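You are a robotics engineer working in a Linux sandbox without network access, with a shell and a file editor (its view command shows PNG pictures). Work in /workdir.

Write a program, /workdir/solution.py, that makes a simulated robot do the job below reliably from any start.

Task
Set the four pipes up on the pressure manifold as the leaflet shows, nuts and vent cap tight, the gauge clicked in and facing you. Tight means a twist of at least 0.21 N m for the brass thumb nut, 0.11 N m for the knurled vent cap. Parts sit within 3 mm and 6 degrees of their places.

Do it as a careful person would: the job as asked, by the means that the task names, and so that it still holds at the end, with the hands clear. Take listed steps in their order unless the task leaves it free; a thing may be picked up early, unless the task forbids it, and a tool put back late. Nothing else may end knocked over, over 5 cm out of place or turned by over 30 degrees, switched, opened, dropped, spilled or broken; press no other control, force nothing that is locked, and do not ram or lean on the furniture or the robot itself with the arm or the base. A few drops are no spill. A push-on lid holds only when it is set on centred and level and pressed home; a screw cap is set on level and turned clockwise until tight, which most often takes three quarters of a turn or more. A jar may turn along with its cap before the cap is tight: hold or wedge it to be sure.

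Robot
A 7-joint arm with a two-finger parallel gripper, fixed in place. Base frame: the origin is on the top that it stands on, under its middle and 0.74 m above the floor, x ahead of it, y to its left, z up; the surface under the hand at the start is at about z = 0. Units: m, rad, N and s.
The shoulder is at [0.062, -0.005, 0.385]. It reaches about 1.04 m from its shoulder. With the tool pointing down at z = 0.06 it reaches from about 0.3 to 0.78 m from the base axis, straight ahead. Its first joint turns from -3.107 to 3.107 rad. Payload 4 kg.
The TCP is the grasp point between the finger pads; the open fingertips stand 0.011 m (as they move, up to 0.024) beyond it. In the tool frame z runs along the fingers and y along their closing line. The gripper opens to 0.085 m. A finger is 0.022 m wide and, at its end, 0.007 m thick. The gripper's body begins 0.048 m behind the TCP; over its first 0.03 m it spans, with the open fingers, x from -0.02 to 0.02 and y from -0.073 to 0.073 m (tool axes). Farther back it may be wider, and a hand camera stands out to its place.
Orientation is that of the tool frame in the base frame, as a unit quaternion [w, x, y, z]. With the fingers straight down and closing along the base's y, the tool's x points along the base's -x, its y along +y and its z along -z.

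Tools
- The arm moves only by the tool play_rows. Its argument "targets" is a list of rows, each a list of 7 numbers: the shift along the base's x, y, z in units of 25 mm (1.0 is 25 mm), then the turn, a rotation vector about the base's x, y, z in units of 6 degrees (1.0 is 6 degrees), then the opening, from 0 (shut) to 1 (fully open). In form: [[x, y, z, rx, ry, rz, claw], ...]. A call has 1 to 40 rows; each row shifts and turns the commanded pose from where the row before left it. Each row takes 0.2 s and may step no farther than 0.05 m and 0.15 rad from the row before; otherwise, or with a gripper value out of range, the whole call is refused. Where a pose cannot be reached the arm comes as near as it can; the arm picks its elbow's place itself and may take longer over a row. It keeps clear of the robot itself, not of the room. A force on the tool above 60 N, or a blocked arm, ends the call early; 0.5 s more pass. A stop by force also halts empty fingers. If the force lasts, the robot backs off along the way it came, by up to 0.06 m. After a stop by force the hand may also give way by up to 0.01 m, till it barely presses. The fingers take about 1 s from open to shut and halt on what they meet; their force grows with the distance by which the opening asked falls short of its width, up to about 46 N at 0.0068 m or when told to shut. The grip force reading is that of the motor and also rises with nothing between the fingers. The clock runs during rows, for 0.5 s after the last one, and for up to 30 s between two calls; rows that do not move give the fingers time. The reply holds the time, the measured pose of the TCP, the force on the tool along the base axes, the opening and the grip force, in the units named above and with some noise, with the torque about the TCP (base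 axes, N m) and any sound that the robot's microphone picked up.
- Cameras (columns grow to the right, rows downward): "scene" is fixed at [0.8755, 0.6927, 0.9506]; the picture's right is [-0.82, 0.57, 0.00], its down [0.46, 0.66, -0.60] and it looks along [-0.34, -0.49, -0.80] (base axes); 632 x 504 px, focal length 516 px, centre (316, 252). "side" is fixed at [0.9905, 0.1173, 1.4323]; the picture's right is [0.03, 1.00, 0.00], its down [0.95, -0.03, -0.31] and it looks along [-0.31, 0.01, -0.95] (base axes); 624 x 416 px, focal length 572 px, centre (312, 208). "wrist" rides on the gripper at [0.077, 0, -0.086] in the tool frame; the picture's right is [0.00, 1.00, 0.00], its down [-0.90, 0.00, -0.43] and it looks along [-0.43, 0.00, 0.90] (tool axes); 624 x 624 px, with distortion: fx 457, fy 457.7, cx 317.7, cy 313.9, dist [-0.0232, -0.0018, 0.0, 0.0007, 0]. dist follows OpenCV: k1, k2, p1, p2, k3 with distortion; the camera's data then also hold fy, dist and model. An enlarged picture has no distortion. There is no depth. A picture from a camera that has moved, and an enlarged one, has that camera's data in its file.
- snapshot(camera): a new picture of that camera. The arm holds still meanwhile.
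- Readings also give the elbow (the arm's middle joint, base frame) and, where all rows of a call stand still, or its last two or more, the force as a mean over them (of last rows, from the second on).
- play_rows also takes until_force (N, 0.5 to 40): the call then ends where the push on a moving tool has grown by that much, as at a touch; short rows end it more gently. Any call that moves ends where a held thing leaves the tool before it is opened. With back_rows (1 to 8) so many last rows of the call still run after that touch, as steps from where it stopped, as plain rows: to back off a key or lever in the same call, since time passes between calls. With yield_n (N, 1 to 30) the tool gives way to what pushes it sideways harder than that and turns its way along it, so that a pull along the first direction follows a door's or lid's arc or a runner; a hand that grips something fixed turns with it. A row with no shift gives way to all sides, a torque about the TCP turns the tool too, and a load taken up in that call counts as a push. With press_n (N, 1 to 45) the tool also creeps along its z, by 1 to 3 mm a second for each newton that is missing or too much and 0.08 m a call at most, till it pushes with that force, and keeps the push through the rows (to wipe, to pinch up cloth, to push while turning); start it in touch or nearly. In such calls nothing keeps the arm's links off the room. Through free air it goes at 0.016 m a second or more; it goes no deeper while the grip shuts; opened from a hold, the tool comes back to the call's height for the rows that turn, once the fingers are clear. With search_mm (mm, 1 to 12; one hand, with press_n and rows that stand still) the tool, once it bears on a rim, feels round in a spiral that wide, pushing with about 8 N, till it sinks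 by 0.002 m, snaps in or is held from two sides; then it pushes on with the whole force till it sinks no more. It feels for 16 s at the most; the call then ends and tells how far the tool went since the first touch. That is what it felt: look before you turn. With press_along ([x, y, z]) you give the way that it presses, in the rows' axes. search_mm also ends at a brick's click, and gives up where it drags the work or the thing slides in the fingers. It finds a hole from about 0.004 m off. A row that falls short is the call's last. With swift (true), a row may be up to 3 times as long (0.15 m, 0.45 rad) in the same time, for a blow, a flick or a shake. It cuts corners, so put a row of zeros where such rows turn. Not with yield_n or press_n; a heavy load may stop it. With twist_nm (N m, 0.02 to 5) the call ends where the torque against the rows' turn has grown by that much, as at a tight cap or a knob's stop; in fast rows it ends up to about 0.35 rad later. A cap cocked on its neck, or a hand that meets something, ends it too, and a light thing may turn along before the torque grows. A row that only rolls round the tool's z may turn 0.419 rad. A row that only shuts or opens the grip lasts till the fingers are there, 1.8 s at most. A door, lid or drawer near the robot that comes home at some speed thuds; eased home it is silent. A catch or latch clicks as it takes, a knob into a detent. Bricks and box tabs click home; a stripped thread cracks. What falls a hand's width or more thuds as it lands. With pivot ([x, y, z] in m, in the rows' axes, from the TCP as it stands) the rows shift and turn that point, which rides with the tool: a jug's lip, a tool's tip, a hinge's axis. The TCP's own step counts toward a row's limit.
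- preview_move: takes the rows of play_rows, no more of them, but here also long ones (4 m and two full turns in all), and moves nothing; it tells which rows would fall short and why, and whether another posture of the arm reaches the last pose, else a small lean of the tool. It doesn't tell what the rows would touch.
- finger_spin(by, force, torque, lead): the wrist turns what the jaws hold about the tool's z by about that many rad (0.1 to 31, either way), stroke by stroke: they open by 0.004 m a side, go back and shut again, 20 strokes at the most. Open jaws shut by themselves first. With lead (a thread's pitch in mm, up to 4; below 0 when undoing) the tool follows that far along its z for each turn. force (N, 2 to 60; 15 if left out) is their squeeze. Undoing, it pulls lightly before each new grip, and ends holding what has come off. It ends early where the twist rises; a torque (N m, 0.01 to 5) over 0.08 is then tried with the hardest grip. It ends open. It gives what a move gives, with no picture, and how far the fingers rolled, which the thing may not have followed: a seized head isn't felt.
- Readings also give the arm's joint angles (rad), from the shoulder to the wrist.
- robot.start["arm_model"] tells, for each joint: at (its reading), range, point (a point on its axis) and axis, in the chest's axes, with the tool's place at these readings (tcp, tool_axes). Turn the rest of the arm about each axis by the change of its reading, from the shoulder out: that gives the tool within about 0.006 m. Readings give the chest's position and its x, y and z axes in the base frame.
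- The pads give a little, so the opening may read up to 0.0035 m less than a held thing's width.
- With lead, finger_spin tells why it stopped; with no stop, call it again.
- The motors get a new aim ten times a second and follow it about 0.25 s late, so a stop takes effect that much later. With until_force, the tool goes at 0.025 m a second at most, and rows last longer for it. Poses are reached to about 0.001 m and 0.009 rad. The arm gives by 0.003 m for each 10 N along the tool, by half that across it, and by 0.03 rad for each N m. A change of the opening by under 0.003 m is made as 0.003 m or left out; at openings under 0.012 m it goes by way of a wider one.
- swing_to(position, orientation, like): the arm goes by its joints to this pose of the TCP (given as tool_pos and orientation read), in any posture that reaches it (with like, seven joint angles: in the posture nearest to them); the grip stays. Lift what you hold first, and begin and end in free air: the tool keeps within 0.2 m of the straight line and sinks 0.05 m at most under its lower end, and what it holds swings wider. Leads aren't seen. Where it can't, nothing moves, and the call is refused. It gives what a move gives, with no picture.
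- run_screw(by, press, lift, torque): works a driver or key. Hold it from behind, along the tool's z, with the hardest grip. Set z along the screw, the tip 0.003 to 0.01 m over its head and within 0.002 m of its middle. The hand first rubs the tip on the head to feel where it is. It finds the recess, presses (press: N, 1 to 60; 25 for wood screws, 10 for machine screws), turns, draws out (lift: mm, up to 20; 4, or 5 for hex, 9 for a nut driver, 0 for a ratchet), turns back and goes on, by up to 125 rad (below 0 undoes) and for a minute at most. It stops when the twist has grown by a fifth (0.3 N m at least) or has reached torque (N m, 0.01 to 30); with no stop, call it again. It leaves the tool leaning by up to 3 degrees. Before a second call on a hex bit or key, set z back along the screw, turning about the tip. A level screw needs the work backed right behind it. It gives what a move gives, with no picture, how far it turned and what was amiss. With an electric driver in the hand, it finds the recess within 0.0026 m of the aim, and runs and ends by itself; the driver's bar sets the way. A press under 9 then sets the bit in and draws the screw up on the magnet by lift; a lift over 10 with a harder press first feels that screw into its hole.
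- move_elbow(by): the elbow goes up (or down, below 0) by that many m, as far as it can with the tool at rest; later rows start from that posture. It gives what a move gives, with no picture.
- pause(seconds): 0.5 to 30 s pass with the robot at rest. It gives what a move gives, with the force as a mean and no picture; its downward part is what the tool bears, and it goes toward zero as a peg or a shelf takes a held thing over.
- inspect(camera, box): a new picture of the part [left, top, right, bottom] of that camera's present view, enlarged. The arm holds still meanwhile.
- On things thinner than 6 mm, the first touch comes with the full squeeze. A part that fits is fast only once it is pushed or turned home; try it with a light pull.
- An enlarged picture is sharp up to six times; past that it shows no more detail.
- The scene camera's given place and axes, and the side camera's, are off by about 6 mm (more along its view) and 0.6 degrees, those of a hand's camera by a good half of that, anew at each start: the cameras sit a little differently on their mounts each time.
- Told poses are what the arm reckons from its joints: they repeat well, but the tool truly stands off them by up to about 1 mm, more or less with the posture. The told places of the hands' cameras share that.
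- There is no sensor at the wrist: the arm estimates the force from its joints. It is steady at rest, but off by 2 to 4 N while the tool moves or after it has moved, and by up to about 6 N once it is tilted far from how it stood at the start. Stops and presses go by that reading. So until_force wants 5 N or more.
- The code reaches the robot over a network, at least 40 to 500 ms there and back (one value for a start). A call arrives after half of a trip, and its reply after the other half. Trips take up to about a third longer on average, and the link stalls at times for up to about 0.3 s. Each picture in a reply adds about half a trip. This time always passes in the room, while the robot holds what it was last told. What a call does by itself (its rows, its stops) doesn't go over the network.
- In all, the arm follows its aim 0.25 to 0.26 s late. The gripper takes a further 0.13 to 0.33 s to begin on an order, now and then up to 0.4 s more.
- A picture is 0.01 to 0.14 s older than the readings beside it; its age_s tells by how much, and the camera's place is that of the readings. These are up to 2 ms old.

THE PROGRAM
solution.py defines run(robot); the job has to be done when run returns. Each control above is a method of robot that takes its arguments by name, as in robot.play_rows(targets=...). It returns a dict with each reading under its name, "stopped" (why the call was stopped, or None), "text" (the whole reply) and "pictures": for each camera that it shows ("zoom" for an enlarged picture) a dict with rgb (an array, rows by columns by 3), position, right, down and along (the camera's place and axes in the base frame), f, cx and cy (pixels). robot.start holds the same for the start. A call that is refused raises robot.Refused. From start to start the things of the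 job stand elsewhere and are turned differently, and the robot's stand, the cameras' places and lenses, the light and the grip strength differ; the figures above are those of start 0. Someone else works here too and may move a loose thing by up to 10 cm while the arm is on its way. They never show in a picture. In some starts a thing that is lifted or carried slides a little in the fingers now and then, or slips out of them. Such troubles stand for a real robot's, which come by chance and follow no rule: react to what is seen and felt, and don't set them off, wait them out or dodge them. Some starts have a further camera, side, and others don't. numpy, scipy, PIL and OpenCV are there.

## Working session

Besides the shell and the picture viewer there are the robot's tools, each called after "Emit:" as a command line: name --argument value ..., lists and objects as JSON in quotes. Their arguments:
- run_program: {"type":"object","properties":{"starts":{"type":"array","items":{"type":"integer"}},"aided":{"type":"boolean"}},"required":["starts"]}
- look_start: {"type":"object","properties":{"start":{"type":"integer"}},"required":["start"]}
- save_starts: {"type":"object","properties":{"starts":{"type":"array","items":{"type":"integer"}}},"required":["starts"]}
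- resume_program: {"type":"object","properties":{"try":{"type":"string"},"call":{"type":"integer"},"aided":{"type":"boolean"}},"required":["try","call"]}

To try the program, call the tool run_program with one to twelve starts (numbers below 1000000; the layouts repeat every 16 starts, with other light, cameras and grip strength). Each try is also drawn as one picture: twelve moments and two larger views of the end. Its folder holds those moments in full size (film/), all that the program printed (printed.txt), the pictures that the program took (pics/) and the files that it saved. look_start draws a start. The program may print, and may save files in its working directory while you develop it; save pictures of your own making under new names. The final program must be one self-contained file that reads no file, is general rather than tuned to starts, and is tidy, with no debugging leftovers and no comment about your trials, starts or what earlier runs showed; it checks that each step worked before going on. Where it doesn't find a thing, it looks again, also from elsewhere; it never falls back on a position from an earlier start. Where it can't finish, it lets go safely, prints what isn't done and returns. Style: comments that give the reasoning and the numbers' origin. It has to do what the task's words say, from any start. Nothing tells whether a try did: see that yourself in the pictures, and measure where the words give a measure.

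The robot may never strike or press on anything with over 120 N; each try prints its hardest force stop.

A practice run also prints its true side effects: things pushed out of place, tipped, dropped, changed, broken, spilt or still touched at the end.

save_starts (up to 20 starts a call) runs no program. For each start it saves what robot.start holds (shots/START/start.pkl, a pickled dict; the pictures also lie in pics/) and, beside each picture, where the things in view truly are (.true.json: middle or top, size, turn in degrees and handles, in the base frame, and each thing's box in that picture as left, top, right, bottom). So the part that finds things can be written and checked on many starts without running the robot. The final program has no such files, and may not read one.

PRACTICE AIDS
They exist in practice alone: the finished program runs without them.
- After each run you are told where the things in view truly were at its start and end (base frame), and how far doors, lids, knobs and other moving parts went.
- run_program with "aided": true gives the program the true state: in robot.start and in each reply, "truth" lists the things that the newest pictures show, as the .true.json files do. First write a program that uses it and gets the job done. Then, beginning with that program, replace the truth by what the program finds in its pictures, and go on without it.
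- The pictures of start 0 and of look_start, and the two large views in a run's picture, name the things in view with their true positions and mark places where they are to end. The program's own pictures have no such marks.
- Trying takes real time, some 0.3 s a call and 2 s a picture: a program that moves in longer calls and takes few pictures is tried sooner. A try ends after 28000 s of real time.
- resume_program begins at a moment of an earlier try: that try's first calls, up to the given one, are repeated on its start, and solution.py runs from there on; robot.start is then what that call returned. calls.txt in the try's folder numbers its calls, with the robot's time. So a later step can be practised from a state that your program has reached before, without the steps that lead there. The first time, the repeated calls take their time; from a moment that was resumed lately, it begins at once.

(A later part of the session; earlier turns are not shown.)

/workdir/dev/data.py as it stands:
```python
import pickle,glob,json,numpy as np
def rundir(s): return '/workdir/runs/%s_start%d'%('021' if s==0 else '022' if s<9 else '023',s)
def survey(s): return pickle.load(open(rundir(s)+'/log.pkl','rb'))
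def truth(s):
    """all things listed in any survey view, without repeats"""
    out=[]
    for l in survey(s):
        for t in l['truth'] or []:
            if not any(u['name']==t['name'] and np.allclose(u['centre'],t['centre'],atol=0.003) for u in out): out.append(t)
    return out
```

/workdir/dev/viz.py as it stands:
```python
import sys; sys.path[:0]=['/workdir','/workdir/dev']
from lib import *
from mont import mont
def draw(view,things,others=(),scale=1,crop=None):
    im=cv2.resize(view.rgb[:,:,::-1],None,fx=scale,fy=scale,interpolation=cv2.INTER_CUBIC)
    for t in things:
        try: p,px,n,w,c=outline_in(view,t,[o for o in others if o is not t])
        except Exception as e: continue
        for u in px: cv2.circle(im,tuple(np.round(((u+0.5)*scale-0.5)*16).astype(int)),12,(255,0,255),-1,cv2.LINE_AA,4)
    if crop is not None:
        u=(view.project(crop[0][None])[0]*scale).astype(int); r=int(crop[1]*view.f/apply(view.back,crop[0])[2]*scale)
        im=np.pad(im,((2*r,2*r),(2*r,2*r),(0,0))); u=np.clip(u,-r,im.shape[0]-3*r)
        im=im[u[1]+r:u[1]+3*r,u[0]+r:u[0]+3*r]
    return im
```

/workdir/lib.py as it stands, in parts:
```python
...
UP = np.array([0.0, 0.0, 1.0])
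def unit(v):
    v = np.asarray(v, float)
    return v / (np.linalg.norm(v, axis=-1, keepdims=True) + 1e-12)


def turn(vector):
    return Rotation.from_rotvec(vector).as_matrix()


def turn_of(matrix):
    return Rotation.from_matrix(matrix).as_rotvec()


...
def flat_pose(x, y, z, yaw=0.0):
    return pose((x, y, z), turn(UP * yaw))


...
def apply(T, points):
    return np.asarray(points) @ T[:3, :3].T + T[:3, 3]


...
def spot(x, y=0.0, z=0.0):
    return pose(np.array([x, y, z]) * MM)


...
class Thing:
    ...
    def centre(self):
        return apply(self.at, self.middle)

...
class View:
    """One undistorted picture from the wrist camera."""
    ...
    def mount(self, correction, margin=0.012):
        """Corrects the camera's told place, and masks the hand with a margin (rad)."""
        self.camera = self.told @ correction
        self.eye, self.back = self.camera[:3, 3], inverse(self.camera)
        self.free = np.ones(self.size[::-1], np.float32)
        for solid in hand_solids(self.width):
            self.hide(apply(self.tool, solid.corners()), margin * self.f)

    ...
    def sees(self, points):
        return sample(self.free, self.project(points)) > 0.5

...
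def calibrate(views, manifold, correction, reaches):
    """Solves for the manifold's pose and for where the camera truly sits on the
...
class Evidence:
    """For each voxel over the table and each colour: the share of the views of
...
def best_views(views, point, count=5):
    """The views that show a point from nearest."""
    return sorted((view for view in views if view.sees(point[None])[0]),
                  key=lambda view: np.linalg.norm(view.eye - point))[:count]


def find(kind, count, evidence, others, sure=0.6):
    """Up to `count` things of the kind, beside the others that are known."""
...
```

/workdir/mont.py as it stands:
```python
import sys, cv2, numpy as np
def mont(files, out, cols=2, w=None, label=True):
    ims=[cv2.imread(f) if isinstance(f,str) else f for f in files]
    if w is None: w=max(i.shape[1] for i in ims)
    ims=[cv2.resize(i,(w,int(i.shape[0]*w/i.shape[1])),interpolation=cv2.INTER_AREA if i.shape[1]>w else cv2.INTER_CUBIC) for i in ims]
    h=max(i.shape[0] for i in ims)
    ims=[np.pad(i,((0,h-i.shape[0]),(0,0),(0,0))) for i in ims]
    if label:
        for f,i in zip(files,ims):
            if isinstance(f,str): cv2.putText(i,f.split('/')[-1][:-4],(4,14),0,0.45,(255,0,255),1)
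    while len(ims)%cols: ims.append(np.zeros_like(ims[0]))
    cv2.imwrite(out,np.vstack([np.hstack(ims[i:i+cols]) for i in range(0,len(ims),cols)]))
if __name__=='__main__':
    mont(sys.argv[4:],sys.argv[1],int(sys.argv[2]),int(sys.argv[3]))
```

View /workdir/dbg/a.png

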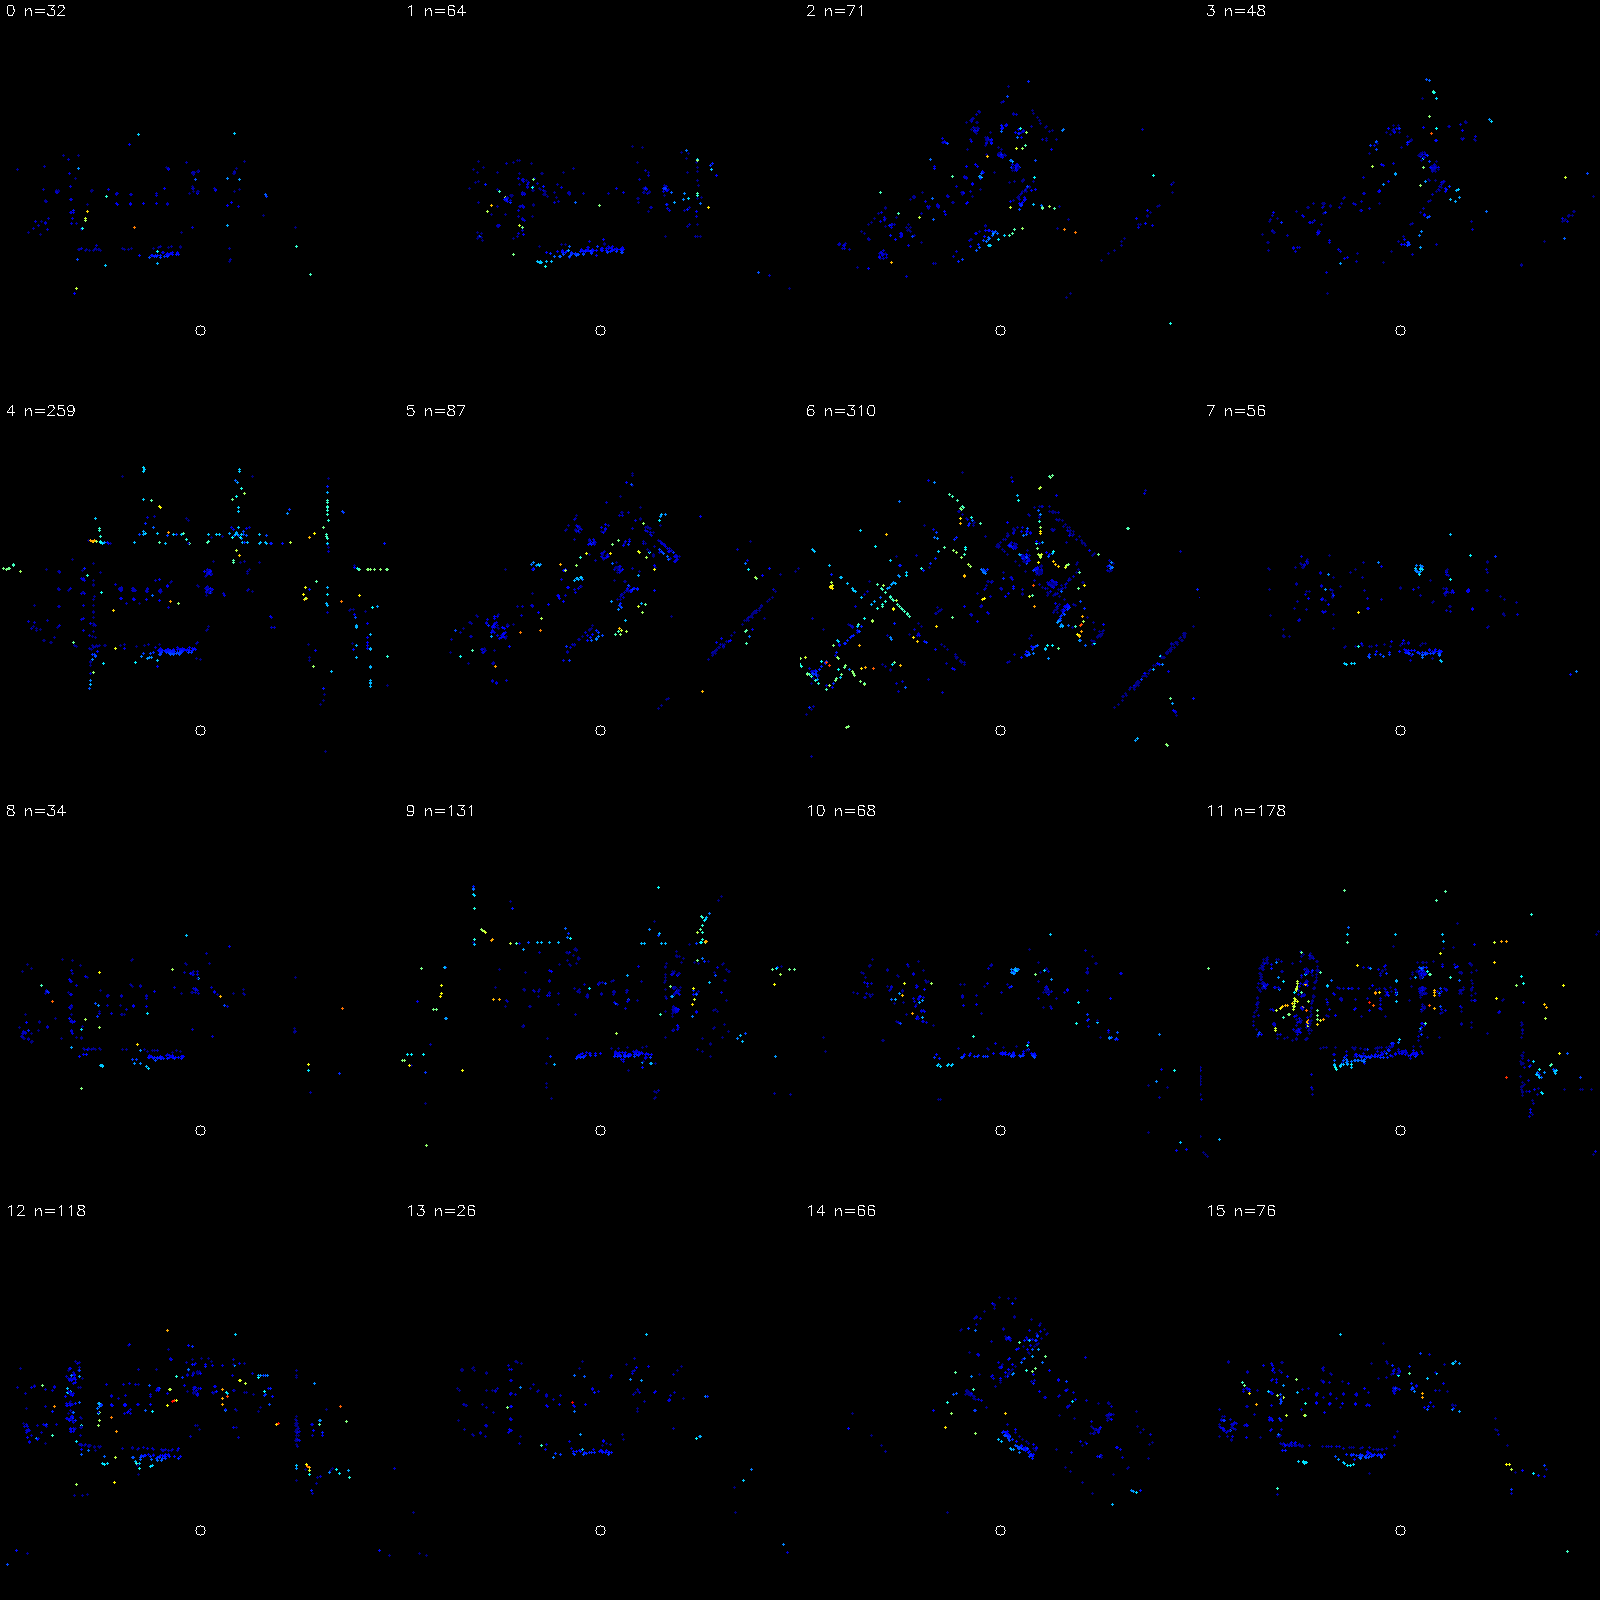

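```bash
cd /workdir && cat > /tmp/t4.py <<'E'
import sys,time; sys.path[:0]=['/workdir','/workdir/dev']
from data import *
from viz import *
from scipy.optimize import minimize
def warp(v,img,o,ex,ey,shape):
    lens=np.array([[v.f,0,v.centre[0]],[0,v.f,v.centre[1]],[0,0,1]])@v.back[:3]
    G=np.r_[np.c_[ex,ey,o],[[0,0,1]]]
    return cv2.warpPerspective(img,lens@G,shape,flags=cv2.INTER_LINEAR|cv2.WARP_INVERSE_MAP)
ims=[]
for s,yc in ((0,0.25),(1,0.05),(9,-0.05),(12,0.25)):
    V=[View(l['pic'],l['tool'],l['w']) for l in survey(s)]
    E=Evidence(V,(0.3,-0.3),(0.7,0.6)); m=find('manifold',1,E,[],0.3)[0]
    m,c=calibrate(best_views(V,m.centre(),8),m,np.eye(4),(5,3,2,1.5,1,1))
    for v in V: v.mount(c,0.02)
    print(np.round(c[:3,3]*1e3,1),np.round(np.degrees(turn_of(c[:3,:3])),2),np.round(m.at[:3,3]*1e3,1))
    W=[v for v in V if v.sees(np.array([[0.28,yc+d,0.05] for d in (-.1,0,.1)])).any()]
    G=[cv2.cvtColor(v.rgb,cv2.COLOR_RGB2GRAY).astype(np.float32) for v in W]
    def frame(p,c):
        x0,sl,yaw=p; R=turn(UP*yaw); ex=R@(0,1,0); dn=R@(np.cos(sl),0,-np.sin(sl))
        return np.array([x0,yc,0])-0.25*ex-0.38*dn,ex*c,dn*c
    def cost(p,c=0.002):
        o,ex,ey=frame(p,c); sh=(int(0.5/c),int(0.38/c)); S=0;Q=0
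        for v,g in zip(W,G):
            a=warp(v,g,o,ex,ey,sh); f=cv2.erode(warp(v,v.free,o,ex,ey,sh),np.ones((9,9)))
            h=(cv2.GaussianBlur(a,(0,0),1)-cv2.GaussianBlur(a,(0,0),3))*f; S=S+h; Q=Q+h*h
        return -(S*S-Q).mean()
    best=min(((cost((x,sl,0),0.004),x,sl) for x in np.arange(0.28,0.36,0.006) for sl in np.radians(np.arange(40,80,4))))
    r=minimize(cost,[best[1],best[2],0],method='Nelder-Mead',options=dict(initial_simplex=np.array([best[1],best[2],0])+np.r_[[[0,0,0]],np.diag([.003,.02,.01])],xatol=3e-4,fatol=0.05))
    print(s,r.x[0],np.degrees(r.x[1:]),r.fun)
    o,ex,ey=frame(r.x,0.0007); sh=(714,571); S=0;N=0
    for v in W:
        f=warp(v,v.free,o,ex,ey,sh)[...,None]*max(unit(v.eye-(0.25,yc,.1))@unit(np.cross(ey,ex)),0.01)**2; S=S+warp(v,v.rgb,o,ex,ey,sh)*f; N=N+f
    ims.append((S/(N+1e-6))[:,:,::-1].astype(np.uint8))
mont(ims,'/workdir/dbg/a.png',2,714)
E
python3 /tmp/t4.py
```

```text
[1.2 3.1 2.1] [0.1  0.21 0.24] [5.084e+02 2.398e+02 1.000e-01]
0 0.3158764875762142 [59.01034818  1.48797515] -34.32132339477539
[ 0.2  3.4 -6.5] [ 0.35  0.09 -0.02] [ 5.123e+02  4.190e+01 -2.000e-01]
1 0.33584672967626705 [58.89113147  2.11010097] -21.056354522705078
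[-0.7  1.1 -8.7] [ 0.23 -0.4   0.06] [ 5.128e+02 -2.520e+01 -3.000e-01]
9 0.32423102064928044 [58.65797728  0.2412803 ] -8.248117446899414
[-1.6  1.7  4.3] [ 0.49 -0.08 -0.11] [5.062e+02 2.671e+02 1.000e-01]
12 0.3158500125252272 [58.86334942 -3.38479128] -58.14352798461914
```

View /workdir/dbg/a.png

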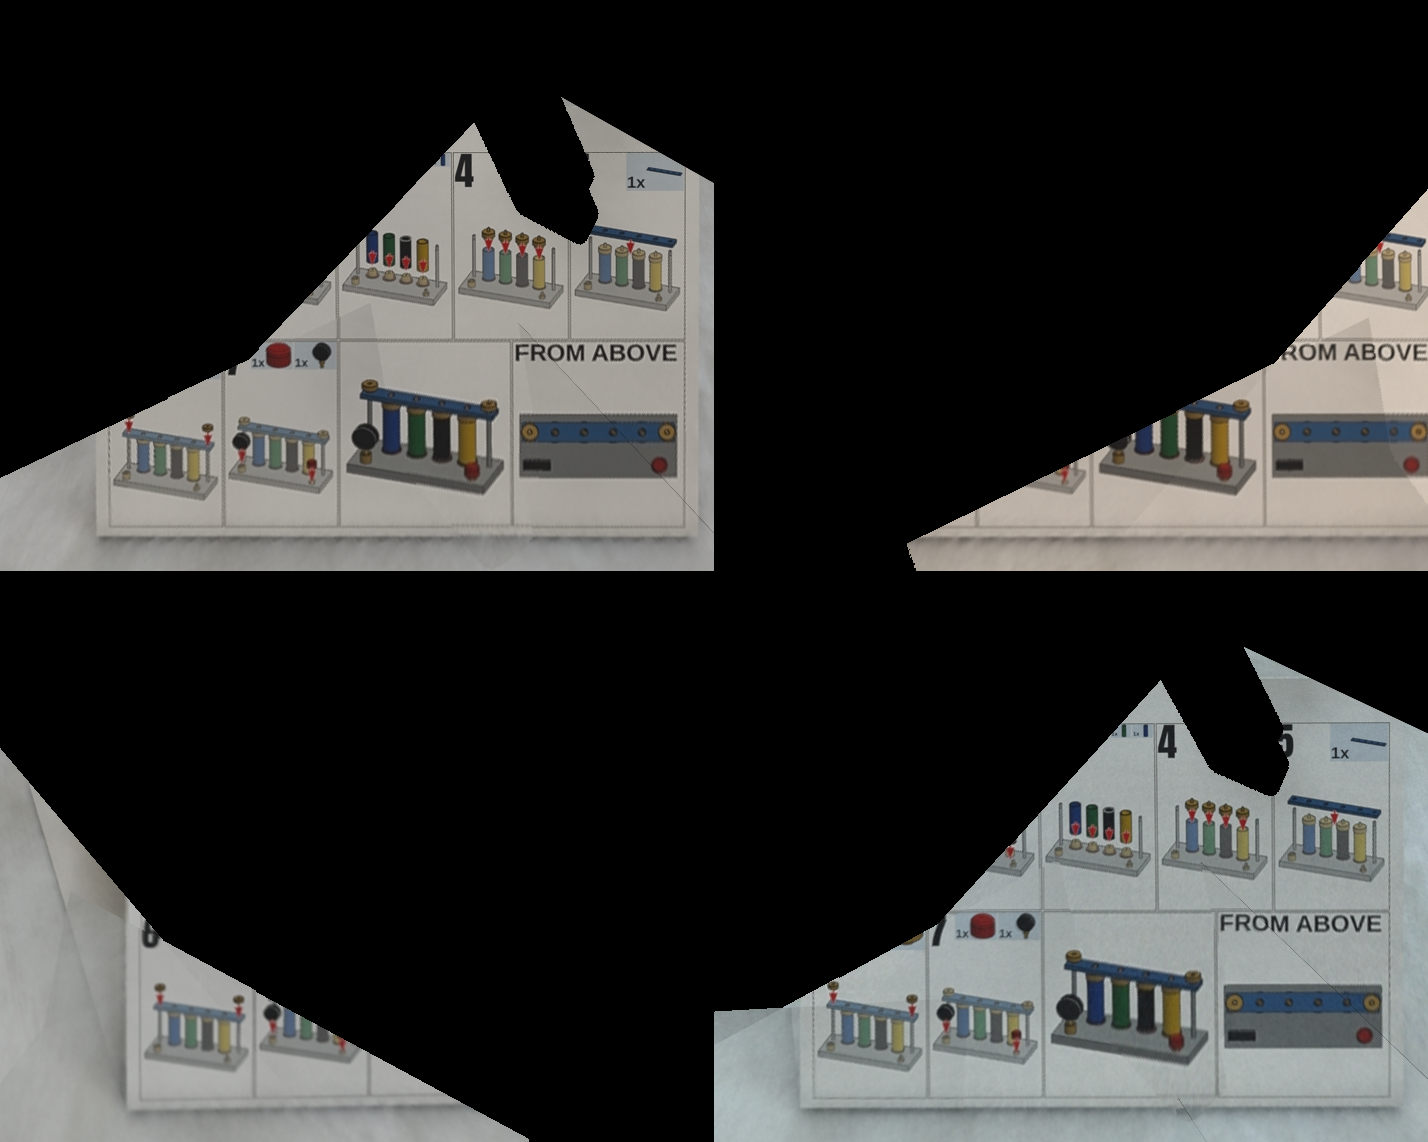

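```bash
cd /workdir && cat >> dev/viz.py <<'E'
def warp(v,img,o,ex,ey,shape):
    lens=np.array([[v.f,0,v.centre[0]],[0,v.f,v.centre[1]],[0,0,1]])@v.back[:3]
    G=np.r_[np.c_[ex,ey,o],[[0,0,1]]]
    return cv2.warpPerspective(img,lens@G,shape,flags=cv2.INTER_LINEAR|cv2.WARP_INVERSE_MAP)
def ortho(V,T,w,h,c=0.0005,grid=0.02):
    """mean of views on the xy plane of T, centred; x right, y up"""
    sh=(int(w/c),int(h/c)); o=apply(T,np.array([-w/2,h/2,0])); S=0;N=0
    for v in V:
        f=warp(v,v.free,o,T[:3,0]*c,-T[:3,1]*c,sh)[...,None]; S=S+warp(v,v.rgb,o,T[:3,0]*c,-T[:3,1]*c,sh)*f; N=N+f
    im=np.ascontiguousarray(np.clip(S/(N+1e-6)*1.3,0,255)[:,:,::-1].astype(np.uint8))
    for k in range(-20,21):
        for j in range(-20,21):
            cv2.circle(im,(int(round((w/2+k*grid)/c)),int(round((h/2+j*grid)/c))),2 if k%5==0 and j%5==0 else 1,(0,0,255) if k==0 or j==0 else (0,255,0),-1)
    return im
E
cat > /tmp/t5.py <<'E'
import sys,time; sys.path[:0]=['/workdir','/workdir/dev']
from data import *
from viz import *
ims=[]
for s in (1,14):
    V=[View(l['pic'],l['tool'],l['w']) for l in survey(s)]
    E=Evidence(V,(0.2,-0.5),(0.8,0.6)); m=find('manifold',1,E,[],0.3)[0]
    m,c=calibrate(best_views(V,m.centre(),8),m,np.eye(4),(5,3,2,1.5,1,1))
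    for v in V: v.mount(c,0.02)
    T=truth(s); g=np.array([t['centre'] for t in T if 'gasket' in t['name']]); y=[t for t in T if 'yoke' in t['name']][0]
    yaw=np.radians([t['yaw'] for t in T if 'gasket' in t['name']][0]-90)
    ims.append(ortho(V,flat_pose(*g.mean(0)[:2],0.014,yaw)@spot(0,-75),0.34,0.28))
    ims.append(ortho(V,flat_pose(*y['centre'][:2],0.014,yaw)@spot(0,65),0.34,0.28))
mont(ims,'/workdir/dbg/a.png',2,680)
E
python3 /tmp/t5.py
```

```text
(no output)
```

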